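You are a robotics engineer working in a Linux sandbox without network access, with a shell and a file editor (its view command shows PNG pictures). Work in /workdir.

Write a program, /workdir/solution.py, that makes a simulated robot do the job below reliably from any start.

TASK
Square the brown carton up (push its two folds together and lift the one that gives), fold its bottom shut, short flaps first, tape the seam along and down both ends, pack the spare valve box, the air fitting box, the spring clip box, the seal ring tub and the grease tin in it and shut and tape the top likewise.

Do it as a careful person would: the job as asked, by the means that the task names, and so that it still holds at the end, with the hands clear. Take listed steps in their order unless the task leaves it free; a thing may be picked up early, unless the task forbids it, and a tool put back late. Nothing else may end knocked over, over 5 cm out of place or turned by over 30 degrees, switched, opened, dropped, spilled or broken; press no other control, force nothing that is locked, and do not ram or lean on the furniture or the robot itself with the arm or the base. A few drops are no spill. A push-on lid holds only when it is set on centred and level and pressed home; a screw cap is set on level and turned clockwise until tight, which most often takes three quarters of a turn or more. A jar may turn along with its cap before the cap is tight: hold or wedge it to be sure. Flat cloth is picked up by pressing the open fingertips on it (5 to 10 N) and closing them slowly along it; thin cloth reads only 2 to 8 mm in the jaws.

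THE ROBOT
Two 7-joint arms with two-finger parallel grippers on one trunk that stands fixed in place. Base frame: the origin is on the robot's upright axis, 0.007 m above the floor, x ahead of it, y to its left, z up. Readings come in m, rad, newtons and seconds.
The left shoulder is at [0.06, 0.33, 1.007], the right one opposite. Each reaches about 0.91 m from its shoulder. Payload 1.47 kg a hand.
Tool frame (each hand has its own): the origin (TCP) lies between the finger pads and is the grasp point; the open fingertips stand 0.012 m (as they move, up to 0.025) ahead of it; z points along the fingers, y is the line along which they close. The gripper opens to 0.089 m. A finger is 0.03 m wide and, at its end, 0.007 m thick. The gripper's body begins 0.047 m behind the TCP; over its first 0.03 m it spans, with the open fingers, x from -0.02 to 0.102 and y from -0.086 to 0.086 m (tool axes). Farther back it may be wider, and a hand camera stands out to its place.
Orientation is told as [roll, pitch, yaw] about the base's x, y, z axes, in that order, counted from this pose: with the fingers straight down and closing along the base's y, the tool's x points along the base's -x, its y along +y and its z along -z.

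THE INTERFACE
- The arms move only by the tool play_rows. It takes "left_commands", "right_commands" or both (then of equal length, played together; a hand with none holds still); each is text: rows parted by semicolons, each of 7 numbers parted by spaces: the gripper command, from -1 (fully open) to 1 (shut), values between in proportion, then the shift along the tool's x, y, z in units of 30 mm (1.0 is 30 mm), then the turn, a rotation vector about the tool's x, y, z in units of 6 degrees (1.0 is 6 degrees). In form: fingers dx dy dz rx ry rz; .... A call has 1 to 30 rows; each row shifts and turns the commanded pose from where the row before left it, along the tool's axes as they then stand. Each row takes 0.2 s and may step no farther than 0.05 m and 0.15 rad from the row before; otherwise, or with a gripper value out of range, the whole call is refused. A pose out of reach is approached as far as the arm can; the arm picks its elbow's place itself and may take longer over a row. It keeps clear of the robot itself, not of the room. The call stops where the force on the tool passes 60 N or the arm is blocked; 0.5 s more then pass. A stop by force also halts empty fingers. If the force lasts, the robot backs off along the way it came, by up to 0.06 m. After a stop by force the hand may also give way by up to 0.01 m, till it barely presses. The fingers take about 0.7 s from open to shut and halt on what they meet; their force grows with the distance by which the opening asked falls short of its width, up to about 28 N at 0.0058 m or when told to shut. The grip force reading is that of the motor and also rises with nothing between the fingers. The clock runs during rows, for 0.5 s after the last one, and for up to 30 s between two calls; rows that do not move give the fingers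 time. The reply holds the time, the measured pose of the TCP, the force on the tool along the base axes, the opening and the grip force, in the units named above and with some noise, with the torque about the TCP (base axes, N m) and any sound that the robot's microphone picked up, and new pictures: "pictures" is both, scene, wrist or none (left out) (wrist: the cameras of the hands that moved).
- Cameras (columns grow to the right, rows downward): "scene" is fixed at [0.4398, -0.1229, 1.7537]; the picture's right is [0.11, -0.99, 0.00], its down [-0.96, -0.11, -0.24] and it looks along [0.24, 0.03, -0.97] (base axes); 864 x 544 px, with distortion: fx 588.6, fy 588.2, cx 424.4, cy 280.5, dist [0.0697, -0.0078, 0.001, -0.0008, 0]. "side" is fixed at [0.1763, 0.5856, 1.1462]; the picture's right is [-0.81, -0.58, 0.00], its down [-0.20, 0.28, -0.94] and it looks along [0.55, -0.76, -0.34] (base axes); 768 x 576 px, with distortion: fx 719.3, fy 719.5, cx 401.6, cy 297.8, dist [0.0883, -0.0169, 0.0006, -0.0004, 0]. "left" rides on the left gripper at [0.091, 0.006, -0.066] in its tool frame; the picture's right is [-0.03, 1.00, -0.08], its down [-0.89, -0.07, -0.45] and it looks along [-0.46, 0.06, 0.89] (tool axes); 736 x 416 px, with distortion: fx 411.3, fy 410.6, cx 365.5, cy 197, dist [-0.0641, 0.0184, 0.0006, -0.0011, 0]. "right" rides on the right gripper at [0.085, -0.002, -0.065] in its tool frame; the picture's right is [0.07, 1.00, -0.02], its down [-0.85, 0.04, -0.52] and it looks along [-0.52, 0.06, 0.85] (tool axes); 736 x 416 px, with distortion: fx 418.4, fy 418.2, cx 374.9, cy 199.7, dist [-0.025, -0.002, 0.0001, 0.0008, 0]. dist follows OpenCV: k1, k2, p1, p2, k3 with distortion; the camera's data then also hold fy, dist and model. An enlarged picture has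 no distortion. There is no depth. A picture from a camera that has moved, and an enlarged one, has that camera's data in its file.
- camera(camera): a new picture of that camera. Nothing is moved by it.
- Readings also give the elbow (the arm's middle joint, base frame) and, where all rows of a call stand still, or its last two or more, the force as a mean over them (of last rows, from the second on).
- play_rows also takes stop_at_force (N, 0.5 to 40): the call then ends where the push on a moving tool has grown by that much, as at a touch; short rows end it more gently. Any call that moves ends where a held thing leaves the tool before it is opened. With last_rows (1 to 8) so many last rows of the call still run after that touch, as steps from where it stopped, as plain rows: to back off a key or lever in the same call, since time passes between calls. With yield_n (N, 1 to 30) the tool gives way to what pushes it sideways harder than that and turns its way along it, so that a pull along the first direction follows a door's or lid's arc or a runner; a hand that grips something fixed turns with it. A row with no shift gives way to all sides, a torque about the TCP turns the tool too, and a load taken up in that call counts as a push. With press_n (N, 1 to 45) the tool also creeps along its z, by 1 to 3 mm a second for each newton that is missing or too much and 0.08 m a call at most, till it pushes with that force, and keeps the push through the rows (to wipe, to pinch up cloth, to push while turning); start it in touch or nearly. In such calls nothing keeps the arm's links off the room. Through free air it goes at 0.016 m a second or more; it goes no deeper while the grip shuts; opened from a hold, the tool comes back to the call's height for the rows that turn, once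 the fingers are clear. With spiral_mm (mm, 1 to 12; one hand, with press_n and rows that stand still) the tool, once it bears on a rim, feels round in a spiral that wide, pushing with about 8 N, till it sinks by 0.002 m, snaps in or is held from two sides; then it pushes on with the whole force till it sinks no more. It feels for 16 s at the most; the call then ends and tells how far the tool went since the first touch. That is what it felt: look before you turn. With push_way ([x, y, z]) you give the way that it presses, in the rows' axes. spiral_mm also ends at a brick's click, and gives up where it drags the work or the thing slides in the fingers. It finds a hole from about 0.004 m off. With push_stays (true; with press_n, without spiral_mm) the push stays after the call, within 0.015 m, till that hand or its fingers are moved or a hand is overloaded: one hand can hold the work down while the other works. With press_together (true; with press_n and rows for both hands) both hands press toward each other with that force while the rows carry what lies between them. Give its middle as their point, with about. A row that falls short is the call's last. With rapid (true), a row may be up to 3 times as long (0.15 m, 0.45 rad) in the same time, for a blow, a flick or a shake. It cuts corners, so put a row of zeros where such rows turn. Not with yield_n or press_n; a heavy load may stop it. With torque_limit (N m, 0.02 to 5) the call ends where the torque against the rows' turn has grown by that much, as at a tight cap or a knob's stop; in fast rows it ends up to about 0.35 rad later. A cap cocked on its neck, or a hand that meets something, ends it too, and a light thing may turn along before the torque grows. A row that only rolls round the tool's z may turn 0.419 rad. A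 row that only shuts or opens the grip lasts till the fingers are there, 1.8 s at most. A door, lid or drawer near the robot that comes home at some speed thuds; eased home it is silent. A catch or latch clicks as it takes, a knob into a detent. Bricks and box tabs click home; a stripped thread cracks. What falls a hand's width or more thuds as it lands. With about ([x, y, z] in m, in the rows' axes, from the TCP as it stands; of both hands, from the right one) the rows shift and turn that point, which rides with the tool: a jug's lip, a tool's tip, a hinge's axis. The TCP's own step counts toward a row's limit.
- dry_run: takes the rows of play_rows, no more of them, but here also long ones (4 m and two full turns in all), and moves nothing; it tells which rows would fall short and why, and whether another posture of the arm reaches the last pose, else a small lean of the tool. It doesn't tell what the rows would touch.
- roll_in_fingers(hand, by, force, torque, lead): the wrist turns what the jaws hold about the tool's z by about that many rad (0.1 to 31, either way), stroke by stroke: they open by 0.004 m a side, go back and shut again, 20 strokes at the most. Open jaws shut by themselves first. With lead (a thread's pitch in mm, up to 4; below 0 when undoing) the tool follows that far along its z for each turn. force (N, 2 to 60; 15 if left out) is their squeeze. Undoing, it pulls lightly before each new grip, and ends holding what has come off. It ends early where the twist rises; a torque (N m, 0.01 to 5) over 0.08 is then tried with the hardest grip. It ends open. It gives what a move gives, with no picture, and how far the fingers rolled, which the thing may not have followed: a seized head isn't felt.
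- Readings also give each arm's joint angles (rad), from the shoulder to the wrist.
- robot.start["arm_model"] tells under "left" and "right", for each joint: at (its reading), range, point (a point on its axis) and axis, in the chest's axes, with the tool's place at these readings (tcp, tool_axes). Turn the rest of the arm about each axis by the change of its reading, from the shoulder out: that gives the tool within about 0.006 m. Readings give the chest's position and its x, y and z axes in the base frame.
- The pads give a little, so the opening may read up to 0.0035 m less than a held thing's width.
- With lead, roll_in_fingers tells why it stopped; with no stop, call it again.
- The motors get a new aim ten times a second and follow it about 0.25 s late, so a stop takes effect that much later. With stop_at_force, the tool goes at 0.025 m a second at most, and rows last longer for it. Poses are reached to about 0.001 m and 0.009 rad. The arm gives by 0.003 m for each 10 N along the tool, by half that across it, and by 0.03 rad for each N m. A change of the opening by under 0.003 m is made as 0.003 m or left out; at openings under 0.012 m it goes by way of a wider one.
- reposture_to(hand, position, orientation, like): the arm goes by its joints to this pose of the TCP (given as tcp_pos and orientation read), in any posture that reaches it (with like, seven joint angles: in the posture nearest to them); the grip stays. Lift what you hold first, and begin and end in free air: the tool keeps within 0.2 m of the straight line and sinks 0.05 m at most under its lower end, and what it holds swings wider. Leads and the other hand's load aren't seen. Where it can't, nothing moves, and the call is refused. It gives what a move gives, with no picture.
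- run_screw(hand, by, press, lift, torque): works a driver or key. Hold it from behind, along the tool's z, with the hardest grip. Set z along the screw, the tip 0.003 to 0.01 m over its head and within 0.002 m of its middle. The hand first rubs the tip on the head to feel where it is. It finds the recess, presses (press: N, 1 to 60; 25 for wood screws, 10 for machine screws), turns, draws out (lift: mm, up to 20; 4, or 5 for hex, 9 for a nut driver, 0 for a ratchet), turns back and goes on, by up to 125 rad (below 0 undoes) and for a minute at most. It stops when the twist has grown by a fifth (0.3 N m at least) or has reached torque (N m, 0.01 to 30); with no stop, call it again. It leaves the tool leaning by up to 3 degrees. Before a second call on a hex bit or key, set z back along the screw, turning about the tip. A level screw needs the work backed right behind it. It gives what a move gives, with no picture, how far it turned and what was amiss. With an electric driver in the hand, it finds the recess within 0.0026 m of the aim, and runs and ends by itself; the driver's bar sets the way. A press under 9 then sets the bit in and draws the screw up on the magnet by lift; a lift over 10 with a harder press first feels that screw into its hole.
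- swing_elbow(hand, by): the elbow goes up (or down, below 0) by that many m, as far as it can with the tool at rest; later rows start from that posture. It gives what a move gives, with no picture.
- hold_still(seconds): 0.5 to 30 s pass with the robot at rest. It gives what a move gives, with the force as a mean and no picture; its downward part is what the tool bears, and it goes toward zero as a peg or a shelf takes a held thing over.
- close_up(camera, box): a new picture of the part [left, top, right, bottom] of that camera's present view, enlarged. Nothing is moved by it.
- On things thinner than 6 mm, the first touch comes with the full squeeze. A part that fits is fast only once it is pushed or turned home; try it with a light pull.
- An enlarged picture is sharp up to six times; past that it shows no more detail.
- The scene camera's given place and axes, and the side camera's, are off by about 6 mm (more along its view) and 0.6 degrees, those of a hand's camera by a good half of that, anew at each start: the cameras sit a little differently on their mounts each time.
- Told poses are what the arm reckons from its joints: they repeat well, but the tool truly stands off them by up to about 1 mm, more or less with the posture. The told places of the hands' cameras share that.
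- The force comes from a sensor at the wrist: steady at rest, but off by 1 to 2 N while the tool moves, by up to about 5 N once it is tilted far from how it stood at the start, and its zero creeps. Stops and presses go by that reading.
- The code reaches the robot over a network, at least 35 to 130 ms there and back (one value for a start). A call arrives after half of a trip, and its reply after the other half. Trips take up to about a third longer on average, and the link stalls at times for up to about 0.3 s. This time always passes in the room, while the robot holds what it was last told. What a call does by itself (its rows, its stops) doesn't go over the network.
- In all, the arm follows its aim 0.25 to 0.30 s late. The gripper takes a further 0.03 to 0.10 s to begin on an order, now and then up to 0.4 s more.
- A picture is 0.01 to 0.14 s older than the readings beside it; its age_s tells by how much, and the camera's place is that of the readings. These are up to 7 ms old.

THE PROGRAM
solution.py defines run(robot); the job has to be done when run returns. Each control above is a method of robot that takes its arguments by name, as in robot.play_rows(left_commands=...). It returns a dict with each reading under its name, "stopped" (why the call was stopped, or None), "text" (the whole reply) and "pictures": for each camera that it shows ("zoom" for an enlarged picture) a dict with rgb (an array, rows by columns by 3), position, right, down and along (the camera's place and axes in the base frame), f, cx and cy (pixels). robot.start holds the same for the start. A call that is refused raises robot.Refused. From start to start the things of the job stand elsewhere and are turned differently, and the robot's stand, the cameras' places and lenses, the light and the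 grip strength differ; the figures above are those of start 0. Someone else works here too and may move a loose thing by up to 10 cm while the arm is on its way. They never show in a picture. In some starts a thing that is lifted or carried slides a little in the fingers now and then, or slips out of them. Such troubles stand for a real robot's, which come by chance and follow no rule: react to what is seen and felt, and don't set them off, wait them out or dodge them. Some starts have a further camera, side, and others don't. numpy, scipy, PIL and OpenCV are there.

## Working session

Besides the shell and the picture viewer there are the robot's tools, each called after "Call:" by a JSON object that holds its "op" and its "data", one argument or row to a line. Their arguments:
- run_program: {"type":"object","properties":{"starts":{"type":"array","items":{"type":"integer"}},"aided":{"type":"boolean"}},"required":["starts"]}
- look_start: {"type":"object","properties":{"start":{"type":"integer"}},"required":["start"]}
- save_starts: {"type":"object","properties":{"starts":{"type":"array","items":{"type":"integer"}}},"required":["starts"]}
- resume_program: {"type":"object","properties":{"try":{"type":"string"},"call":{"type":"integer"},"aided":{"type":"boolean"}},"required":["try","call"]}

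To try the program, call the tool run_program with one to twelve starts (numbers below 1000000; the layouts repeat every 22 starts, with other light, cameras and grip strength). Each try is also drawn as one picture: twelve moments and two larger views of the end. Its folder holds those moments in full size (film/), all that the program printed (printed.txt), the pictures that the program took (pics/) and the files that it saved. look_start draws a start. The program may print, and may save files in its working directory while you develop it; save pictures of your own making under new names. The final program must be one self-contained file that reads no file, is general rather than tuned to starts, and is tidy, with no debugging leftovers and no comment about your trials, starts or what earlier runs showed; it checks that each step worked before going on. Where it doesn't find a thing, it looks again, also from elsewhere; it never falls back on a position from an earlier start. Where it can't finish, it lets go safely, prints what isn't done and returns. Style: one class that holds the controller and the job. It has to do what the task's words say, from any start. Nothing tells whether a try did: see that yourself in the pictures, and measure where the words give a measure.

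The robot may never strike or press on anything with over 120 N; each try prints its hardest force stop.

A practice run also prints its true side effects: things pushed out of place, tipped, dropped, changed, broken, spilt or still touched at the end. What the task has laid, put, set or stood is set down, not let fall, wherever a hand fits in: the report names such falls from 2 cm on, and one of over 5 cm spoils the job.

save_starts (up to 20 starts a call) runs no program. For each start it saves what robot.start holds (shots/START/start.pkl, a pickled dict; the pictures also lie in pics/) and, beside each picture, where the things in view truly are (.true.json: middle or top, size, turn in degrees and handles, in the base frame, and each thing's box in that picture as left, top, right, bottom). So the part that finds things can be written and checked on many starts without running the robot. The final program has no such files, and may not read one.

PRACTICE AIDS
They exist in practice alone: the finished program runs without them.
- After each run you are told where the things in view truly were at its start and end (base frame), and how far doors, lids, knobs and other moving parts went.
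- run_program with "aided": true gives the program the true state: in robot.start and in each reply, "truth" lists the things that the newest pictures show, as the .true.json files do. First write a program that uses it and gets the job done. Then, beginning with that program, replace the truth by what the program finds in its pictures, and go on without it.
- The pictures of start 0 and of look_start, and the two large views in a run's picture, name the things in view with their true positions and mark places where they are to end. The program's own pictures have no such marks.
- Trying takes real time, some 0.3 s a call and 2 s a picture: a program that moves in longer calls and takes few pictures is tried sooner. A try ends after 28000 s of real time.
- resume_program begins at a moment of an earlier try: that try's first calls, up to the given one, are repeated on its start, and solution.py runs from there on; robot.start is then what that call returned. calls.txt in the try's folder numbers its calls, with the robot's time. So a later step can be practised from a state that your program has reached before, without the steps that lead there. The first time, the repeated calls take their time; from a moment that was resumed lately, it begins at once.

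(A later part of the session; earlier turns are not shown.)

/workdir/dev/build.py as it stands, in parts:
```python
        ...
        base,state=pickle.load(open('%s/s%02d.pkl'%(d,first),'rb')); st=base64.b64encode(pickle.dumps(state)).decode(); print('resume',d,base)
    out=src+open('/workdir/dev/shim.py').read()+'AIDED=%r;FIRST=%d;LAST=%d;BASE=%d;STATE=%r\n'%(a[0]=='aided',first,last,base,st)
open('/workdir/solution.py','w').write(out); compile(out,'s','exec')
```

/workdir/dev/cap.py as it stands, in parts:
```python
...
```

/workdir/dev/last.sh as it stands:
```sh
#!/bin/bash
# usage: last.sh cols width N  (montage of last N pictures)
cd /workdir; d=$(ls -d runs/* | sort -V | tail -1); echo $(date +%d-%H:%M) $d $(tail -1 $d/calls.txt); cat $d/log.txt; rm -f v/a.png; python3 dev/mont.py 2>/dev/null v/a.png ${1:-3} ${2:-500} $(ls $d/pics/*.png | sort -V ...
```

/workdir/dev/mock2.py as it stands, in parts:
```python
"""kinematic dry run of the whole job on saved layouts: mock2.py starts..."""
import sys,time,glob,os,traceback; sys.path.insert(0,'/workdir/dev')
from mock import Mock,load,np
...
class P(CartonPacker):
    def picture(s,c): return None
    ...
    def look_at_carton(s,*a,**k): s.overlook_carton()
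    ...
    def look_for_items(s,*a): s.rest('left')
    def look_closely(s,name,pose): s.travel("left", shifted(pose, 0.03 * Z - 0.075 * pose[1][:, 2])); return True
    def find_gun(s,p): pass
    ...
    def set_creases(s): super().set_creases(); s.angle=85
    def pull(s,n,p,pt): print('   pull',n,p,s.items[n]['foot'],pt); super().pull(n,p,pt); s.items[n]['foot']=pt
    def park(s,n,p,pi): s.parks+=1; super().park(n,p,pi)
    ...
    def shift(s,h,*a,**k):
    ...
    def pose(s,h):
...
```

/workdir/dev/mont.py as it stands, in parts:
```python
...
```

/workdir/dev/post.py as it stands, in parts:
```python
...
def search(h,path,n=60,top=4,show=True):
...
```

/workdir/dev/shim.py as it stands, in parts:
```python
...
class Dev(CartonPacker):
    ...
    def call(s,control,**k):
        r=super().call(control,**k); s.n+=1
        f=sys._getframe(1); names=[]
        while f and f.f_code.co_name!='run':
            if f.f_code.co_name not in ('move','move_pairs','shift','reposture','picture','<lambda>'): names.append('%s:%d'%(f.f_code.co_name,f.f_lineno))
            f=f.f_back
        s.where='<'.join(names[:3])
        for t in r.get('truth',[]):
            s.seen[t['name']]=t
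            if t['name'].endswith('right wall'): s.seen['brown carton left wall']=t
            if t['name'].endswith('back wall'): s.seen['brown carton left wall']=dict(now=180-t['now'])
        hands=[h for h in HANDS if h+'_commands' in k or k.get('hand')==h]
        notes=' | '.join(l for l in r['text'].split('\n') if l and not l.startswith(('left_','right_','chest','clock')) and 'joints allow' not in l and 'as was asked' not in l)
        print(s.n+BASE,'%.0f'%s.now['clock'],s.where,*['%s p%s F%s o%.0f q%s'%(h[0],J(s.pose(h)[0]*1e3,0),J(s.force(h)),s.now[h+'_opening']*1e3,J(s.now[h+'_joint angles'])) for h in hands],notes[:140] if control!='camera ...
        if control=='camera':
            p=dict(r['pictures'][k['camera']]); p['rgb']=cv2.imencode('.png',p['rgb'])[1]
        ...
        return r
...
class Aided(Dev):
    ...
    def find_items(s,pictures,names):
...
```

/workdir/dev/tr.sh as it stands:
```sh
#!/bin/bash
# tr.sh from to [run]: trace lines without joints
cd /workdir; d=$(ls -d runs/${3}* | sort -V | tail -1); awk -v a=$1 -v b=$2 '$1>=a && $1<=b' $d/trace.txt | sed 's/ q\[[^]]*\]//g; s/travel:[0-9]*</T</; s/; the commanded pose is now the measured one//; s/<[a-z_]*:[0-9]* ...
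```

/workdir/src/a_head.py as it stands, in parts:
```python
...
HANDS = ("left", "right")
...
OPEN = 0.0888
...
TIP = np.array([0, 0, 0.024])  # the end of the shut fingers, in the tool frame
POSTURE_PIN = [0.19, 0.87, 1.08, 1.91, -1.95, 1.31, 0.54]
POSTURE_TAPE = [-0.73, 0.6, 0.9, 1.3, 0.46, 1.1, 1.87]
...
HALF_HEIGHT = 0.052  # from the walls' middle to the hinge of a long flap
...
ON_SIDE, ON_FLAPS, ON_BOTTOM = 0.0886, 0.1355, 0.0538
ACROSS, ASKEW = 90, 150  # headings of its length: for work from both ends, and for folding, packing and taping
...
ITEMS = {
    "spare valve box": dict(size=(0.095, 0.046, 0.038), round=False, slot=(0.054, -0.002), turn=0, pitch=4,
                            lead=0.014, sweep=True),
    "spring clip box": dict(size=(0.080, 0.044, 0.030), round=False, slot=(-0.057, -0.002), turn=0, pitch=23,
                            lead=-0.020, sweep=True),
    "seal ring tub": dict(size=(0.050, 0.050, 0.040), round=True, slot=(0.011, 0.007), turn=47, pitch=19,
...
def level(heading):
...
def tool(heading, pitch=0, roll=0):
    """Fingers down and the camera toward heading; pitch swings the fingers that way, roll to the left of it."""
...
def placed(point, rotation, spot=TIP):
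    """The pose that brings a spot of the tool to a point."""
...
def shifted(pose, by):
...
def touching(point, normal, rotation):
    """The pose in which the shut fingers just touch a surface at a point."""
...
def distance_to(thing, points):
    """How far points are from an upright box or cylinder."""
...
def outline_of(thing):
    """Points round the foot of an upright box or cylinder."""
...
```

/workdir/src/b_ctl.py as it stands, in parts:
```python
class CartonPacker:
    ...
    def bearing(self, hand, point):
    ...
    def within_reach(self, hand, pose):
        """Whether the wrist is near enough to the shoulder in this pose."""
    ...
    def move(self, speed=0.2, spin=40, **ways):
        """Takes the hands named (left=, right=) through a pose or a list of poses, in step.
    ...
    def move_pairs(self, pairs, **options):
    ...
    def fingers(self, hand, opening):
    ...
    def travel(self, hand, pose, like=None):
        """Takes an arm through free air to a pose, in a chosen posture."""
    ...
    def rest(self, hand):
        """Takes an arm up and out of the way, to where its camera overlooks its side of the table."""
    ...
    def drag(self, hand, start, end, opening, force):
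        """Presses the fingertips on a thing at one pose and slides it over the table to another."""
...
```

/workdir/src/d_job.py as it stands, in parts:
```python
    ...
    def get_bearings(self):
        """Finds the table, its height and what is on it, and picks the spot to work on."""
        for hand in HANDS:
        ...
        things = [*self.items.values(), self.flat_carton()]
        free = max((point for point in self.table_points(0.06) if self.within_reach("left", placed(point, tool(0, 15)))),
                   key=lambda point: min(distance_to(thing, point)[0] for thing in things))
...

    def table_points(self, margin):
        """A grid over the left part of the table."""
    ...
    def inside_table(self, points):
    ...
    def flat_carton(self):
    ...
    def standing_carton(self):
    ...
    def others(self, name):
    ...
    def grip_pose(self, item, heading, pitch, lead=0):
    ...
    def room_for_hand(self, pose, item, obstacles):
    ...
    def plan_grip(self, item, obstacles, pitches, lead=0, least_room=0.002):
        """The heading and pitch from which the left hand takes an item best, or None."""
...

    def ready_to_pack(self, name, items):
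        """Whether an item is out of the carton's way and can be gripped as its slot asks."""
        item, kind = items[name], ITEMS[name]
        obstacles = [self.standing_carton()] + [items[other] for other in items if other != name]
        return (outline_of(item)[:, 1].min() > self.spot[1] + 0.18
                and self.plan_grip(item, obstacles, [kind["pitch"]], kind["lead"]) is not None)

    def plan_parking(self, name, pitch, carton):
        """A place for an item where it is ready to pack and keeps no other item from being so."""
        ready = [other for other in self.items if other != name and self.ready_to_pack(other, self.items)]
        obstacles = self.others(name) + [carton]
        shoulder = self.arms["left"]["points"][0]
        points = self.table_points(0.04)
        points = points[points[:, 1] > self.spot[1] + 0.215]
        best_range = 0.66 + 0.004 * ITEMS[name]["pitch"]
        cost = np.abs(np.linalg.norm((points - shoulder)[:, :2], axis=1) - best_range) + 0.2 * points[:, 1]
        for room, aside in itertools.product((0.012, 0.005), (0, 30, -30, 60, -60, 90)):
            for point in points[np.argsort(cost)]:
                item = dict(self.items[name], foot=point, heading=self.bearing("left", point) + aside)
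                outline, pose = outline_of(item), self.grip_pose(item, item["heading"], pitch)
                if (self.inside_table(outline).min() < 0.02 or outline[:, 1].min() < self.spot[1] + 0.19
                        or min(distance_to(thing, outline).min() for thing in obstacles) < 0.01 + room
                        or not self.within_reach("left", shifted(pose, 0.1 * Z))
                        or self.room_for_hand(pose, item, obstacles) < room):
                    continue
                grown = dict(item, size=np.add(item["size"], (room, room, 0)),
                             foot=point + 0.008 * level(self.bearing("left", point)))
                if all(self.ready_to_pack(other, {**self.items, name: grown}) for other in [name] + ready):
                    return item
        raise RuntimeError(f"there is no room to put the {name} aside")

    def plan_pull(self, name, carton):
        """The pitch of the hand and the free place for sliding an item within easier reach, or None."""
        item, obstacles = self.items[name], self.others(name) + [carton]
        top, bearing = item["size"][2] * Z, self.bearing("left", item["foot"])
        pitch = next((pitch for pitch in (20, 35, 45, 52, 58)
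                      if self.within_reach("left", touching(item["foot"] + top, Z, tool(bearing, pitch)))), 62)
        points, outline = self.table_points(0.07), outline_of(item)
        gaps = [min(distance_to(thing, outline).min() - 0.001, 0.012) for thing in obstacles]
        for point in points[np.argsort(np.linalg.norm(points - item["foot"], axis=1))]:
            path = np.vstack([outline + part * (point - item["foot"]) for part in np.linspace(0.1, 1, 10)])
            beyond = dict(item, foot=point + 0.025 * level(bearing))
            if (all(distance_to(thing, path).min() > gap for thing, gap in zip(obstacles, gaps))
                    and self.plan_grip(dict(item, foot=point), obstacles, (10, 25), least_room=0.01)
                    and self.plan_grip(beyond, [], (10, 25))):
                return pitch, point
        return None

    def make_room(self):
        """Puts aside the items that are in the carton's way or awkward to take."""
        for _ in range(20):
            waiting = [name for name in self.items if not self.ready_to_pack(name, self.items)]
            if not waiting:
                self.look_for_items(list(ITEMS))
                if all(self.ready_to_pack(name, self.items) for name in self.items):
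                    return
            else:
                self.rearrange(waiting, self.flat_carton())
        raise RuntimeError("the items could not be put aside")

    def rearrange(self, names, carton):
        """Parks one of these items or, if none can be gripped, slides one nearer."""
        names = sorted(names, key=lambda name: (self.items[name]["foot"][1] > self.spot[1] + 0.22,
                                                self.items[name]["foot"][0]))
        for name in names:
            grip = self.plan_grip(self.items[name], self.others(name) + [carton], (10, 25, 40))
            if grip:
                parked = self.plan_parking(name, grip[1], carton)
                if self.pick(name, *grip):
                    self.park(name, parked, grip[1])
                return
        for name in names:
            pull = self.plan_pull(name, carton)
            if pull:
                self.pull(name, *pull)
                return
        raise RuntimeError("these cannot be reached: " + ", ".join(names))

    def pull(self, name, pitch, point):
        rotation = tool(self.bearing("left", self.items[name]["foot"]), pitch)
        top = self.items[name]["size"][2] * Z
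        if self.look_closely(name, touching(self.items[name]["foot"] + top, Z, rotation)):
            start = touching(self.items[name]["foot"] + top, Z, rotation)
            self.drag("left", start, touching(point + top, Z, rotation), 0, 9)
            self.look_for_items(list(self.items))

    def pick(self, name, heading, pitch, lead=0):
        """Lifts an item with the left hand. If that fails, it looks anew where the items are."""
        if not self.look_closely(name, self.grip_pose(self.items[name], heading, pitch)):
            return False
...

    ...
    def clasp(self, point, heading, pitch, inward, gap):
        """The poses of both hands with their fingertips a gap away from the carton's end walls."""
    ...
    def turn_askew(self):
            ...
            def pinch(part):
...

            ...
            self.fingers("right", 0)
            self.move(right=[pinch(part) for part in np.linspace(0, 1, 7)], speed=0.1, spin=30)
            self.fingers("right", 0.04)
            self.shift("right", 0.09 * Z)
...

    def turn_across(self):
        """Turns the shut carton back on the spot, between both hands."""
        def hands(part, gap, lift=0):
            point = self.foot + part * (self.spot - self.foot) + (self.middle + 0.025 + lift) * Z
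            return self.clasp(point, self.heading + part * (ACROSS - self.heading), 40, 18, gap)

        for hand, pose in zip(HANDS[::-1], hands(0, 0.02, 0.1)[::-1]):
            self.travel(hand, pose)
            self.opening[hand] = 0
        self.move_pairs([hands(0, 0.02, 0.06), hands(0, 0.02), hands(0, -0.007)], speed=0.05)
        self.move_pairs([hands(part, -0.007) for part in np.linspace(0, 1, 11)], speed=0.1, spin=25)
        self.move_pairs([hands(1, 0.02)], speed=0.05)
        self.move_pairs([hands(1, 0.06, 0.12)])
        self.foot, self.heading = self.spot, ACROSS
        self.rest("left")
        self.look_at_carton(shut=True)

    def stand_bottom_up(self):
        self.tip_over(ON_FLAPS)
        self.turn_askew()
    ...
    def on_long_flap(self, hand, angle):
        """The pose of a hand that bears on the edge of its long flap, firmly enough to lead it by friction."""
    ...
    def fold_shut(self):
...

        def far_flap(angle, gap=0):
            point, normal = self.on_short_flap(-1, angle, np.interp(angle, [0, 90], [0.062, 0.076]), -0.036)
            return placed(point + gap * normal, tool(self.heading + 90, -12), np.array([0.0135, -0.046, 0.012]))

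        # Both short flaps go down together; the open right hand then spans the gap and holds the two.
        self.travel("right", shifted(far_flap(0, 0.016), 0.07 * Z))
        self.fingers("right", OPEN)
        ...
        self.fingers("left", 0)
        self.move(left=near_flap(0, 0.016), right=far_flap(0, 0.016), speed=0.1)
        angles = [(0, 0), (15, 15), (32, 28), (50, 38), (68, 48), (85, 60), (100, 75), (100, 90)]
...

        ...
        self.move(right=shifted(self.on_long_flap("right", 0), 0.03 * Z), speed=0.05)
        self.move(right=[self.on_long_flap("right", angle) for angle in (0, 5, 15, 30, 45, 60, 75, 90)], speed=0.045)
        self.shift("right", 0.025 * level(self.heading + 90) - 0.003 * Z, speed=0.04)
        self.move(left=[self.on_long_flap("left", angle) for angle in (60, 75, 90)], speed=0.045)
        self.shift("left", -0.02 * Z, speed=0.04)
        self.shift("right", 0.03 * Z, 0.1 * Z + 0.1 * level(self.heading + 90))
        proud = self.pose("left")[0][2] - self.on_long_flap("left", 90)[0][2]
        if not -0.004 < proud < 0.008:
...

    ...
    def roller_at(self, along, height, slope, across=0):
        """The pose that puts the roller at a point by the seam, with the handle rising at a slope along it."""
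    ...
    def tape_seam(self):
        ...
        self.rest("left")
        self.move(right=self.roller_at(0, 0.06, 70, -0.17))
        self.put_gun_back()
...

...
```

```bash
cd /workdir && cat > dev/ed.py <<'E'
import glob
def rep(a,b,n=1):
    hit=0
    for f in sorted(glob.glob('/workdir/src/*.py'))+['/workdir/dev/shim.py','/workdir/dev/mock2.py']:
        s=open(f).read()
        if a in s: hit+=s.count(a); open(f,'w').write(s.replace(a,b))
    if hit!=n: print('!!',hit,'hits for',a[:70])
def redef(name,text):
    """replace a method or function by name"""
    import re
    for f in sorted(glob.glob('/workdir/src/*.py')):
        s=open(f).read(); m=re.search(r'^( *)def %s\('%name,s,re.M)
        if m and len(m.group(1))<=4:
            e=re.compile(r'\n\n+(?= {0,%d}\S)'%len(m.group(1))).search(s,m.end())
            end=e.start() if e else len(s.rstrip('\n'))
            new=s[:m.start()]+text.strip('\n')+s[end:] if text.strip() else s[:m.start()].rstrip('\n')+s[end:]
            open(f,'w').write(new); return
    print('!! no def',name)
E
python3 - <<'E'
import sys; sys.path.insert(0,'/workdir/dev')
from ed import *
redef('plan_pull','''
    def plan_pull(self, name, carton):
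        """The nearest place to which an item can be slid and where it can then be gripped, or None."""
        item, obstacles = self.items[name], self.others(name) + [carton]
        points, outline = self.table_points(0.07), outline_of(item)
        gaps = [min(distance_to(thing, outline).min() - 0.001, 0.012) for thing in obstacles]
        for point in points[np.argsort(np.linalg.norm(points - item["foot"], axis=1))]:
            path = np.vstack([outline + part * (point - item["foot"]) for part in np.linspace(0.1, 1, 10)])
            beyond = dict(item, foot=point + 0.025 * level(self.bearing("left", point)))
            if (all(distance_to(thing, path).min() > gap for thing, gap in zip(obstacles, gaps))
                    and self.plan_grip(dict(item, foot=point), obstacles, (10, 25), least_room=0.01)
                    and self.plan_grip(beyond, [], (10, 25))):
                return point
        return None
''')
rep('''            pull = self.plan_pull(name, carton)
            if pull:
                self.pull(name, *pull)''','''            point = self.plan_pull(name, carton)
            if point is not None:
                self.pull(name, point)''')
redef('pull','''
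    def pull(self, name, point):
        """Slides an item to a point, with the fingertips of the nearer hand on its top."""
        foot, top = self.items[name]["foot"], self.items[name]["size"][2] * Z
        hand = "left" if foot[1] > 0 else "right"
        for pitch in (20, 35, 45, 52, 58):
            rotation = tool(self.bearing(hand, foot), pitch)
            if self.within_reach(hand, touching(foot + top, Z, rotation)):
                break
        if self.look_closely(hand, name, touching(foot + top, Z, rotation)):
            start = touching(self.items[name]["foot"] + top, Z, rotation)
            self.drag(hand, start, touching(point + top, Z, rotation), 0, 26)
        self.rest(hand)
        self.look_for_items(list(self.items))
''')
rep('self.look_closely(name, self.grip_pose','self.look_closely("left", name, self.grip_pose')
redef('look_closely','''
    def look_closely(self, hand, name, pose):
        self.travel(hand, shifted(pose, 0.03 * Z - 0.075 * pose[1][:, 2]))
        self.fingers(hand, OPEN)
        before = self.items[name]
        self.find_items([self.picture(hand)], [name])
        return np.linalg.norm(self.items[name]["foot"] - before["foot"]) < 0.015
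''')
rep('def look_closely(s,name,pose): s.travel("left",','def look_closely(s,h,name,pose): s.travel(h,')
rep("def pull(s,n,p,pt): print('   pull',n,p,s.items[n]['foot'],pt); super().pull(n,p,pt)","def pull(s,n,pt): print('   pull',n,s.items[n]['foot'],pt); super().pull(n,pt)")
rep('''            self.move(right=[pinch(part) for part in np.linspace(0, 1, 7)], speed=0.1, spin=30)
''','''            lag = 0.03 * level(ASKEW) * (self.middle == ON_FLAPS)  # with no bottom yet, its far wall trails
            self.move(right=[shifted(pinch(part), part * lag) for part in np.linspace(0, 1, 7)] + [pinch(1)],
                      speed=0.05, spin=30)
''')
rep('''            return placed(point + gap * normal, tool(self.heading + 90, -12), np.array([0.0135, -0.046, 0.012]))''',
'''            rotation = tool(self.heading + 90, -12, np.interp(angle, [0, 48], [18, 0]))
            return placed(point + gap * normal, rotation, np.array([0.0135, -0.046, 0.012]))''')
rep('shifted(far_flap(0, 0.016), 0.07 * Z)','shifted(far_flap(0, 0.024), 0.08 * Z)')
rep('right=far_flap(0, 0.016)','right=far_flap(0, 0.024)')
rep('''        self.move(right=[self.on_long_flap("right", angle) for angle in (0, 5, 15, 30, 45, 60, 75, 90)], speed=0.045)
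        self.shift("right", 0.025 * level(self.heading + 90) - 0.003 * Z, speed=0.04)
''','''        self.move(right=[self.on_long_flap("right", angle) for angle in (0, 5, 15, 30, 45, 60, 75, 84)]
                  + [shifted(self.on_long_flap("right", 90), 0.036 * level(self.heading + 90))], speed=0.045)
''')
rep('''        self.shift("left", -0.02 * Z, speed=0.04)
        self.shift("right", 0.03 * Z, 0.1 * Z + 0.1 * level(self.heading + 90))
''','''        self.shift("left", -0.007 * Z, speed=0.04)
        self.shift("right", 0.03 * Z, 0.1 * Z + 0.1 * level(self.heading + 90))
        self.shift("left", -0.011 * Z, speed=0.04)
''')
rep("and 'as was asked' not in l)","and 'as was asked' not in l)+' TOUCH'*('as was asked' in r['text'])")
E
python3 dev/mock2.py 11 $(seq 0 21) 2>&1 | grep -v "^\[9\|pull" | cut -c1-220
```

```text
   !jump left 3 [-0.94  0.12  1.32  2.21 -0.1   0.15  0.3 ] [-1.45  0.1   1.81  2.18 -0.    0.23  0.21]
   !jump left 4 [ 0.04 -0.    0.54  2.26 -1.36  0.04  1.4 ] [ 0.14 -0.12  0.46  2.36 -0.86  0.03  0.95]
0 ok t 631 cpu 2 parks 3 [ 0.6304 -0.0757  0.753 ] -0.004 sweep:1030<put_in:1016<pack_item:986<pack:975<<mod 0.49 left fingers:316<look_at_ends:409<tape_seam:969<<module
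1 FAIL stand it upright the right arm does not reach [ 0.789 -0.138  1.042] ['stand_upright:777', 'turn_across:762', 'travel:320', 'inverse:224']
t 298 cpu 1 parks 4 [ 0.6591 -0.05    0.768 ] 0.018 fold_shut:819<<module>:57 0.5 right roll:934<roll:53<tape_seam:957<<module>:57
2 FAIL find the things the left arm does not reach [0.84  0.32  0.909] ['get_bearings:427', 'travel:320', 'inverse:224']
t 6 cpu 0 parks 0 None 0.411 rest:345<get_bearings:419<<module>:57 0.52 right rest:345<get_bearings:419<<module>:57
3 FAIL find the things the left arm does not reach [0.84  0.35  0.911] ['get_bearings:427', 'travel:320', 'inverse:224']
t 6 cpu 0 parks 0 None 0.435 rest:345<get_bearings:419<<module>:57 0.58 right rest:345<get_bearings:419<<module>:57
4 ok t 612 cpu 2 parks 3 [ 0.628  -0.0791  0.762 ] 0.005 sweep:1030<put_in:1016<pack_item:986<pack:975<<mod 0.48 left fingers:316<look_at_ends:409<tape_seam:969<<module
5 FAIL stand it upright the right arm does not reach [ 0.805 -0.138  1.028] ['stand_upright:777', 'turn_across:762', 'travel:320', 'inverse:224']
t 287 cpu 1 parks 3 [ 0.6756 -0.05    0.754 ] 0.018 fold_shut:819<<module>:57 0.3 right roll:934<roll:53<tape_seam:957<<module>:57
6 ok t 634 cpu 2 parks 3 [ 0.6217 -0.0878  0.758 ] -0.003 sweep:1030<put_in:1016<pack_item:986<pack:975<<mod 0.46 left fingers:316<look_at_ends:409<tape_seam:969<<module
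7 ok t 627 cpu 2 parks 4 [ 0.6191 -0.0912  0.764 ] -0.004 sweep:1030<put_in:1016<pack_item:986<pack:975<<mod 0.46 left fingers:316<look_at_ends:409<tape_seam:969<<module
8 ok t 660 cpu 2 parks 3 [ 0.6117 -0.1009  0.767 ] 0.005 sweep:1030<put_in:1016<pack_item:986<pack:975<<mod 0.02 right tape_seam:966<<module>:57
9 FAIL stand it upright the right arm does not reach [ 0.768 -0.153  1.04 ] ['stand_upright:777', 'turn_across:762', 'travel:320', 'inverse:224']
t 321 cpu 1 parks 4 [ 0.6381 -0.0647  0.766 ] 0.018 fold_shut:819<<module>:57 0.58 left fingers:316<look_at_ends:409<tape_seam:969<<module
10 FAIL stand it upright the right arm does not reach [ 0.771 -0.147  1.036] ['stand_upright:777', 'turn_across:762', 'travel:320', 'inverse:224']
t 312 cpu 1 parks 5 [ 0.6416 -0.0595  0.762 ] 0.018 fold_shut:819<<module>:57 0.52 right rest:345<get_bearings:419<<module>:57
11 FAIL make room there is no room to put the spring clip box aside ['make_room:536', 'rearrange:546', 'plan_parking:511']
12 ok t 602 cpu 2 parks 2 [ 0.6191 -0.0912  0.765 ] -0.002 sweep:1030<put_in:1016<pack_item:986<pack:975<<mod 0.46 left fingers:316<look_at_ends:409<tape_seam:969<<module
   !jump right 5 [-0.16 -0.06 -0.31  2.45  0.28 -0.   -0.31] [-0.16  0.04 -0.27  2.35  0.83 -0.03 -0.8 ]
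   !jump right 5 [-0.16 -0.06 -0.31  2.45  0.28 -0.   -0.31] [-0.16  0.04 -0.27  2.35  0.83 -0.03 -0.8 ]
13 ok t 627 cpu 2 parks 4 [ 0.6106 -0.1022  0.76  ] -0.005 sweep:1030<put_in:1016<pack_item:986<pack:975<<mod 0.02 right tape_seam:966<<module>:57
14 ok t 647 cpu 2 parks 4 [ 0.6    -0.1154  0.758 ] -0.006 sweep:1030<put_in:1016<pack_item:986<pack:975<<mod 0.31 right rest:345<get_bearings:419<<module>:57
15 FAIL stand it upright the right arm does not reach [ 0.78  -0.138  1.038] ['stand_upright:777', 'turn_across:762', 'travel:320', 'inverse:224']
t 286 cpu 1 parks 3 [ 0.6504 -0.05    0.764 ] 0.018 fold_shut:819<<module>:57 0.49 right rest:345<get_bearings:419<<module>:57
16 ok t 639 cpu 2 parks 5 [ 0.6231 -0.0858  0.767 ] -0.006 sweep:1030<put_in:1016<pack_item:986<pack:975<<mod 0.47 left fingers:316<look_at_ends:409<tape_seam:969<<module
   !jump left 2 [-0.    0.07  0.52  2.2  -0.98  0.02  0.94] [ 0.   -0.04  0.56  2.27 -0.45  0.04  0.49]
17 FAIL stand it upright the right arm does not reach [ 0.798 -0.138  1.026] ['stand_upright:777', 'turn_across:762', 'travel:320', 'inverse:224']
t 331 cpu 1 parks 3 [ 0.6679 -0.05    0.752 ] 0.018 fold_shut:819<<module>:57 0.38 right roll:934<roll:53<tape_seam:957<<module>:57
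18 ok t 614 cpu 1 parks 3 [ 0.6142 -0.0976  0.767 ] -0.003 sweep:1030<put_in:1016<pack_item:986<pack:975<<mod 0.02 right tape_seam:966<<module>:57
19 FAIL stand it upright the right arm does not reach [ 0.791 -0.138  1.036] ['stand_upright:777', 'turn_across:762', 'travel:320', 'inverse:224']
t 286 cpu 1 parks 3 [ 0.6617 -0.05    0.762 ] 0.018 fold_shut:819<<module>:57 0.47 right roll:934<roll:53<tape_seam:957<<module>:57
20 FAIL make room these cannot be reached: spring clip box ['make_room:536', 'rearrange:555']
t 26 cpu 0 parks 1 [ 0.6266 -0.0811  0.75  ] 0.294 rest:345<get_bearings:419<<module>:57 0.49 right rest:345<get_bearings:419<<module>:57
21 ok t 612 cpu 2 parks 3 [ 0.6179 -0.0928  0.766 ] -0.007 sweep:1030<put_in:1016<pack_item:986<pack:975<<mod 0.46 left fingers:316<look_at_ends:409<tape_seam:969<<module
```

```bash
cd /workdir && python3 - <<'E'
import sys; sys.path.insert(0,'/workdir/dev')
from ed import *
redef('turn_across','''
    def turn_across(self):
        """Turns the shut carton back on the spot, between both hands."""
        def hands(part, gap, lift=0):
            heading = self.heading + part * (ACROSS - self.heading)
            point = self.foot + part * (self.spot - self.foot) - 0.02 * level(heading - 90)
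            return self.clasp(point + (self.middle + HALF_HEIGHT - 0.012 + lift) * Z, heading, 40, 0, gap)

        for hand, pose in zip(HANDS[::-1], hands(0, 0.022, 0.07)[::-1]):
            self.travel(hand, pose)
            self.opening[hand] = 0
        self.move_pairs([hands(0, 0.022, 0.04), hands(0, 0.022), hands(0, -0.001)], speed=0.04)
        self.move_pairs([hands(part, -0.001) for part in np.linspace(0, 1, 11)], speed=0.1, spin=25)
        self.move_pairs([hands(1, 0.025)], speed=0.05)
        self.move_pairs([hands(1, 0.06, 0.1)])
        self.foot, self.heading = self.spot, ACROSS
        self.rest("left")
        self.look_at_carton(shut=True)
''')
rep('''        free = max((point for point in self.table_points(0.06) if self.within_reach("left", placed(point, tool(0, 15)))),''',
'''        free = max((point for point in self.table_points(0.05) if self.within_reach("left", (point, tool(0, 8)))),''')
rep('self.roller_at(0, 0.06, 70, -0.17)','self.roller_at(-0.08, 0.06, 75, -0.15)')
rep('''    def ready_to_pack(self, name, items):
        """Whether an item is out of the carton's way and can be gripped as its slot asks."""
        item, kind = items[name], ITEMS[name]
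        obstacles = [self.standing_carton()] + [items[other] for other in items if other != name]
        return (outline_of(item)[:, 1].min() > self.spot[1] + 0.18
                and self.plan_grip(item, obstacles, [kind["pitch"]], kind["lead"]) is not None)
''','''    def out_of_the_way(self, item):
        return outline_of(item)[:, 1].min() > self.spot[1] + 0.18

    def ready_to_pack(self, name, items):
        """Whether an item is out of the carton's way and can be gripped as its slot asks."""
        item, kind = items[name], ITEMS[name]
        obstacles = [self.standing_carton()] + [items[other] for other in items if other != name]
        return self.out_of_the_way(item) and bool(self.plan_grip(item, obstacles, [kind["pitch"]], kind["lead"]))
''')
redef('plan_parking','''
    def plan_parking(self, name, pitch, carton):
        """A place out of the way for an item; at best one where it is ready to pack and hinders no other."""
        ready = [other for other in self.items if other != name and self.ready_to_pack(other, self.items)]
        obstacles = self.others(name) + [carton]
        shoulder = self.arms["left"]["points"][0]
        points = self.table_points(0.04)
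        points = points[points[:, 1] > self.spot[1] + 0.215]
        best_range = 0.66 + 0.004 * ITEMS[name]["pitch"]
        cost = np.abs(np.linalg.norm((points - shoulder)[:, :2], axis=1) - best_range) + 0.2 * points[:, 1]
        free = []
        for room, aside in itertools.product((0.012, 0.005), (0, 30, -30, 60, -60, 90)):
            for point in points[np.argsort(cost)]:
                item = dict(self.items[name], foot=point, heading=self.bearing("left", point) + aside)
                outline, pose = outline_of(item), self.grip_pose(item, item["heading"], pitch)
                if (self.inside_table(outline).min() < 0.02 or outline[:, 1].min() < self.spot[1] + 0.19
                        or min(distance_to(thing, outline).min() for thing in obstacles) < 0.01 + room
                        or not self.within_reach("left", pose) or self.room_for_hand(pose, item, obstacles) < room):
                    continue
                grown = dict(item, size=np.add(item["size"], (room, room, 0)),
                             foot=point + 0.008 * level(self.bearing("left", point)))
                if all(self.ready_to_pack(other, {**self.items, name: grown}) for other in [name] + ready):
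                    return item
                free.append(item)
        if not free:
            raise RuntimeError(f"there is no room to put the {name} aside")
        return free[0]
''')
redef('make_room','''
    def make_room(self):
        """Puts aside the items that are in the carton's way or too far off to be gripped."""
        def waiting():
            return [name for name, item in self.items.items()
                    if not (self.out_of_the_way(item) and self.plan_grip(item, [], PITCHES))]

        for _ in range(20):
            if not waiting():
                self.look_for_items(list(ITEMS))
                if not waiting():
                    return
            self.rearrange(waiting(), self.flat_carton())
        raise RuntimeError("the items could not be put aside")
''')
redef('rearrange','''
    def rearrange(self, names, carton):
        """Parks one of these items. If none can be gripped, it slides one clear, or else parks a neighbour."""
        names = sorted(names, key=lambda name: self.items[name]["foot"][0])
        if any(self.put_aside(name, carton) for name in names):
            return
        for name in names:
            point = self.plan_pull(name, carton)
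            if point is not None:
                self.pull(name, point)
                return
        neighbours = sorted(set(self.items) - set(names),
                            key=lambda name: np.linalg.norm(self.items[name]["foot"] - self.items[names[0]]["foot"]))
        if not any(self.put_aside(name, carton) for name in neighbours):
            raise RuntimeError("these cannot be reached: " + ", ".join(names))

    def put_aside(self, name, carton):
        """Moves an item to a parking place; returns whether there is a way to grip it."""
        grip = self.plan_grip(self.items[name], self.others(name) + [carton], PITCHES)
        if grip:
            parked = self.plan_parking(name, grip[1], carton)
            if self.pick(name, *grip):
                self.park(name, parked, grip[1])
        return bool(grip)
''')
rep('''POSTURE_PIN =''','''PITCHES = (10, 25, 40)  # at which the left hand can take an item from the table
POSTURE_PIN =''')
rep("        points = points[points[:, 1] > self.spot[1] + 0.215]\n","        points = points[(points[:, 1] > self.spot[1] + 0.215) & (distance_to(self.items[name], points) > 0)]\n")
E
python3 dev/mock2.py 11 $(seq 0 21) 2>&1 | grep -v "^\[9\|pull" | sed 's/<[^ ]*//g' | cut -c1-220
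```

```text
   !jump left 4 [ 0.04 -0.    0.54  2.26 -1.36  0.04  1.4 ] [ 0.14 -0.12  0.46  2.36 -0.86  0.03  0.95]
0 ok t 631 cpu 2 parks 3 [ 0.6304 -0.0757  0.753 ] -0.004 sweep:1045 0.49 left fingers:317
1 ok t 626 cpu 2 parks 4 [ 0.6591 -0.05    0.768 ] -0.023 tape_seam:978 0.13 right roll:949
   !jump right 7 [-0.38  0.19 -0.29  2.18 -1.45 -0.1   1.43] [-0.43  0.29 -0.25  2.02 -1.92 -0.1   1.94]
   !jump right 7 [-0.38  0.19 -0.29  2.18 -1.45 -0.1   1.43] [-0.43  0.29 -0.25  2.02 -1.92 -0.1   1.94]
2 ok t 645 cpu 2 parks 4 [ 0.6131 -0.099   0.763 ] 0.003 sweep:1045 0.1 right tape_seam:981
3 ok t 644 cpu 2 parks 4 [ 0.623 -0.086  0.765] -0.005 sweep:1045 0.47 left fingers:317
4 ok t 613 cpu 2 parks 3 [ 0.628  -0.0791  0.762 ] 0.005 sweep:1045 0.48 left fingers:317
   !jump left 4 [-0.15  0.09  0.64  2.2  -1.32 -0.    1.25] [-0.08 -0.05  0.61  2.33 -0.57 -0.02  0.59]
    right hand out of reach row 18 err 0.018 q [-0.01  0.    0.55  2.23 -0.7  -0.    3.03]
5 FAIL tape the top a pose was out of reach ['tape_seam:966', 'roll:53', 'roll:949', 'move:286']
t 565 cpu 1 parks 3 [ 0.6756 -0.05    0.754 ] 0.002 sweep:1045 0.13 right roll:949
6 ok t 634 cpu 2 parks 3 [ 0.6217 -0.0878  0.758 ] -0.003 sweep:1045 0.46 left fingers:317
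7 ok t 627 cpu 2 parks 4 [ 0.6191 -0.0912  0.764 ] -0.004 sweep:1045 0.46 left fingers:317
8 ok t 661 cpu 2 parks 3 [ 0.6117 -0.1009  0.767 ] 0.005 sweep:1045 0.1 right tape_seam:981
   !jump left 3 [-0.32  0.1   0.88  2.2  -1.61  0.08  1.57] [-0.31 -0.06  0.85  2.31 -1.06 -0.02  1.1 ]
   !jump left 4 [-0.31 -0.06  0.85  2.31 -1.06 -0.02  1.1 ] [ 0.13 -0.15  0.47  2.39 -0.55  0.02  0.65]
9 ok t 647 cpu 2 parks 4 [ 0.6381 -0.0647  0.766 ] -0.006 sweep:1045 0.51 left fingers:317
10 ok t 639 cpu 2 parks 5 [ 0.6416 -0.0595  0.762 ] -0.001 sweep:1045 0.52 left fingers:317
11 FAIL make room there is no room to put the spring clip box aside ['make_room:544', 'rearrange:550', ' 'put_aside:566']
12 ok t 602 cpu 1 parks 2 [ 0.6191 -0.0912  0.765 ] -0.002 sweep:1045 0.46 left fingers:317
   !jump right 5 [-0.16 -0.06 -0.31  2.45  0.28 -0.   -0.31] [-0.16  0.04 -0.27  2.35  0.83 -0.03 -0.8 ]
   !jump right 5 [-0.16 -0.06 -0.31  2.45  0.28 -0.   -0.31] [-0.16  0.04 -0.27  2.35  0.83 -0.03 -0.8 ]
13 ok t 627 cpu 2 parks 4 [ 0.6106 -0.1022  0.76  ] -0.005 sweep:1045 0.1 right tape_seam:981
14 ok t 647 cpu 2 parks 4 [ 0.6    -0.1154  0.758 ] -0.006 sweep:1045 0.31 right rest:346
   !jump left 3 [-1.37 -0.18  1.86  2.36 -0.72 -0.2   0.82] [-0.57 -0.06  1.07  2.34 -0.91 -0.07  0.94]
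   !jump left 4 [-0.57 -0.06  1.07  2.34 -0.91 -0.07  0.94] [ 0.16 -0.14  0.42  2.4  -0.45 -0.    0.52]
15 ok t 612 cpu 1 parks 3 [ 0.6504 -0.05    0.764 ] -0.003 sweep:1045 0.3 right roll:949
16 ok t 640 cpu 2 parks 5 [ 0.6231 -0.0858  0.767 ] -0.006 sweep:1045 0.47 left fingers:317
   !jump left 2 [-0.    0.07  0.52  2.2  -0.98  0.02  0.94] [ 0.   -0.04  0.56  2.27 -0.45  0.04  0.49]
    right hand out of reach row 18 err 0.012 q [-0.48 -0.03  1.02  2.26 -0.65 -0.02  3.03]
17 FAIL tape the top a pose was out of reach ['tape_seam:966', 'roll:53', 'roll:949', 'move:286']
t 623 cpu 2 parks 3 [ 0.6679 -0.05    0.752 ] -0.004 sweep:1045 0.12 right roll:949
18 ok t 615 cpu 2 parks 3 [ 0.6142 -0.0976  0.767 ] -0.003 sweep:1045 0.11 right tape_seam:981
   !jump left 0 [-0.06 -0.13  0.56  2.44 -0.77 -0.09  0.8 ] [-0.6  -0.14  1.06  2.42 -0.94 -0.16  0.99]
19 ok t 613 cpu 2 parks 3 [ 0.6617 -0.05    0.762 ] -0.021 tape_seam:978 0.02 right bear_on_wall:49
20 FAIL make room the items could not be put aside ['make_room:545']
t 227 cpu 5 parks 20 [ 0.6266 -0.0811  0.75  ] 0.294 rest:346 0.49 right rest:346
21 ok t 612 cpu 2 parks 3 [ 0.6179 -0.0928  0.766 ] -0.007 sweep:1045 0.46 left fingers:317
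```

```bash
cd /workdir && awk '$1>=145 && $1<=173' runs/037*/trace.txt | grep -o "^[0-9]* \| r p.*q\[[^]]*\]" | sed 's/F\[[^]]*\] o22//' | tr -d '\n' | cut -c1-1500; python3 dev/build.py aided
```

```text
145  r p[519 -480 1052]  q[-0.3 -0.4 -0.0 2.5 -0.1 0.3 0.1]146  r p[695 -290 1156]  q[-1.0 0.3 0.9 1.6 0.7 0.9 1.6]147 148  r p[769 -168 1084]  q[-0.4 0.6 0.7 1.4 0.2 0.7 2.0]149  r p[753 -160 1085]  q[-0.4 0.5 0.7 1.4 0.3 0.7 2.0]150  r p[746 -156 1085]  q[-0.4 0.5 0.7 1.5 0.3 0.7 2.0]151  r p[741 -153 1086]  q[-0.5 0.5 0.8 1.5 0.2 0.7 2.0]152  r p[740 -152 1086]  q[-0.5 0.5 0.8 1.5 0.2 0.7 2.0]153  r p[738 -152 1086]  q[-0.5 0.4 0.8 1.6 0.2 0.6 2.0]154  r p[723 -144 1129]  q[-0.5 0.3 0.8 1.6 0.3 0.6 2.0]155  r p[625 -85 1147]  q[-0.5 -0.0 0.9 1.9 0.6 0.6 1.9]156 157  r p[433 25 1109]  q[-0.3 -0.8 1.1 2.4 0.9 0.2 2.0]158  r p[420 33 1105]  q[-0.3 -0.8 1.2 2.5 0.9 0.2 2.0]159 160 161  r p[391 50 1105]  q[-0.3 -0.9 1.2 2.5 0.9 0.2 2.1]162  r p[386 52 1081]  q[-0.3 -0.9 1.3 2.5 0.9 0.1 2.1]163  r p[394 48 1082]  q[-0.3 -0.9 1.3 2.5 0.9 0.1 2.1]164  r p[401 45 1081]  q[-0.3 -0.9 1.2 2.5 0.9 0.1 2.0]165  r p[405 43 1082]  q[-0.3 -0.8 1.2 2.5 0.9 0.1 2.0]166  r p[404 42 1039]  q[-0.3 -0.7 1.4 2.5 1.0 -0.1 2.0]167  r p[414 36 1050]  q[-0.3 -0.7 1.3 2.5 1.0 -0.0 2.0]168  r p[424 31 1056]  q[-0.3 -0.6 1.2 2.5 1.0 0.0 2.0]169  r p[397 46 1164]  q[-0.3 -0.9 1.0 2.3 0.8 0.5 2.1]170 171 172  r p[510 -216 1197]  q[-0.2 -0.5 0.2 2.2 0.8 0.9 1.7]173  r p[520 -480 1054]  q[-0.3 -0.4 0.0 2.5 -0.1 0.4 0.1]
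```

Call:
{"op": "run_program", "data": {
  "starts": [22],
  "aided": true
}}

```text
start 22: the program ran to its end; ended at 775 s after 390 calls; force stops 0; side effects: sp gun is still touched; picture: runs/042_start22/film.png
truly, at the start (base frame, m): brown carton middle [0.663, -0.14, 0.755], turned -93.0 degrees; spare valve box middle [0.867, 0.066, 0.772], turned 9.0 degrees; brown carton inside top [0.618, -0.138, 0.841], turned -93.0 degrees; air fitting box middle [0.684, 0.23, 0.77], turned -161.0 degrees; spring clip box middle [0.73, 0.094, 0.768], turned 33.0 degrees; seal ring tub middle [0.617, 0.053, 0.773], turned -44.0 degrees; grease tin middle [0.535, 0.214, 0.769], turned -116.0 degrees; brown carton front bottom flap middle [0.569, -0.135, 0.755], turned to 0.0 degrees (shut 90.0, open 0.0); brown carton back bottom flap middle [0.56, -0.305, 0.764], turned to 0.0 degrees (shut 90.0, open 0.0); brown carton left bottom flap middle [0.575, -0.1, 0.761], turned to 0.0 degrees (shut 90.0, open 0.0); brown carton right bottom flap middle [0.562, -0.34, 0.758], turned to -0.0 degrees (shut 90.0, open 0.0); brown carton back wall middle [0.654, -0.31, 0.764], turned to 178.0 degrees (shut 90.0, open 0.0); brown carton left wall middle [0.664, -0.105, 0.761], turned to 2.0 degrees (shut 90.0, open 0.0); brown carton right wall middle [0.652, -0.345, 0.758], turned to 2.0 degrees (shut 90.0, open 0.0); brown carton left top flap middle [0.754, -0.11, 0.761], turned to 0.0 degrees (shut 90.0, open 0.0); brown carton front top flap middle [0.756, -0.145, 0.755], turned to 0.0 degrees (shut 90.0, open 0.0)
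truly, at the end (base frame, m): brown carton middle [0.669, -0.013, 0.805], turned -31.0 degrees; grease tin middle [0.57, -0.035, 0.776], turned -165.0 degrees; red tape gun middle [0.63, -0.527, 1.332], turned -51.0 degrees
truly, parts that move: brown carton front bottom flap turns from 90 (shut) to 0 (open) degrees: 0 at the start, -0.5 to 90.3 on the way, 90 at the end; brown carton back bottom flap turns from 90 (shut) to 0 (open) degrees: 0 at the start, 0 to 90.3 on the way, 90 at the end; brown carton left bottom flap turns from 90 (shut) to 0 (open) degrees: 0 at the start, 0 to 97.9 on the way, 89.7 at the end; brown carton right bottom flap turns from 90 (shut) to 0 (open) degrees: -0 at the start, -0 to 96.8 on the way, 89.7 at the end; brown carton back wall turns from 90 (shut) to 0 (open) degrees: 178 at the start, 45.1 to 178 on the way, 91 at the end; brown carton left wall turns from 90 (shut) to 0 (open) degrees: 2 at the start, 2 to 109 on the way, 89 at the end; brown carton right wall turns from 90 (shut) to 0 (open) degrees: 2 at the start, 2 to 134.9 on the way, 89 at the end; brown carton left top flap turns from 90 (shut) to 0 (open) degrees: 0 at the start, 0 to 96.2 on the way, 90 at the end
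```

```bash
cd /workdir && dev/last.sh 3 500 9
```

```text
04-14:41 runs/042_start22 388 775.2 s camera
STEP 0 find the things call 0 t 0
  sleeve [ 0.663 -0.14   0.76 ] 87.0 2.0
  sleeve [ 0.663  -0.14    0.7533] 87.0 2.0
  table 0.7533 [ 0.6243 -0.0842  0.7533] [('[1.00 0.05 0.00]', 0.487), ('[0.05 -1.00 0.00]', -0.43)]
STEP 1 make room call 9 t 16
STEP 2 square the carton up call 56 t 90
  sleeve [ 0.663  -0.14    0.7533] 87.0 2.0
  sleeve [ 0.63   -0.09    0.7533] 89.0 2.0
  sleeve [ 0.63   -0.093   0.7533] 89.0 38.7
  sleeve [ 0.631  -0.094   0.7533] 90.0 92.9
STEP 3 stand it bottom up call 94 t 180
  carton off [-2.3 4.2 0.0] -1.0 {'right wall': 89.3, 'back wall': 90.7, 'left wall': 89.3}
  carton off [-1.3 -0.8 0.0] 0.0 {'left wall': 84.5, 'back wall': 95.5, 'right wall': 84.5}
STEP 4 fold the bottom shut call 117 t 231
STEP 5 tape the bottom call 133 t 269
  in hand [-189.8 33.3 3.0] [-0.1 -38.1 -0.3]
[1, 2, 6, 1, 1] 48 ['snap']
  carton off [-10.0 5.0 0.0] -2.0 {'frontB': 90.2, 'leftB': 90.0, 'backB': 90.3, 'rightB': 90.0, 'left wall': 88.7, 'right wall': 88.7, 'back wall': 91.3}
STEP 6 stand it upright call 190 t 370
  carton off [0.7 1.2 0.0] 0.0 {'frontB': 90.2, 'rightB': 90.0, 'backB': 90.2, 'leftB': 90.0, 'right wall': 88.7, 'back wall': 91.3, 'left wall': 88.7}
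  carton off [-0.3 1.2 0.0] 0.0 {'backT': 1.3, 'back wall': 91.3, 'right wall': 88.7}
  carton off [-1.3 0.2 0.0] 0.0 {'back wall': 91.3, 'left wall': 88.7, 'right wall': 88.7}
STEP 7 pack the items call 229 t 457
STEP 8 look call 324 t 654
  carton off [0.0 -1.0 0.0] 0.0 {'back wall': 91.3, 'left wall': 88.7, 'right wall': 88.7}
STEP 9 fold the top shut call 328 t 661
STEP 10 tape the top call 344 t 700
  in hand [-191.1 31.7 1.2] [-0.1 -37.5 -0.3]
[1, 3, 5, 1, 2] 48 ['snap']
FAIL 386 RuntimeError('the right arm found no way to [ 0.52  -0.48   1.053]') ['tape_seam:982', 'put_gun_back:925', 'travel:331']
{}
{}
```

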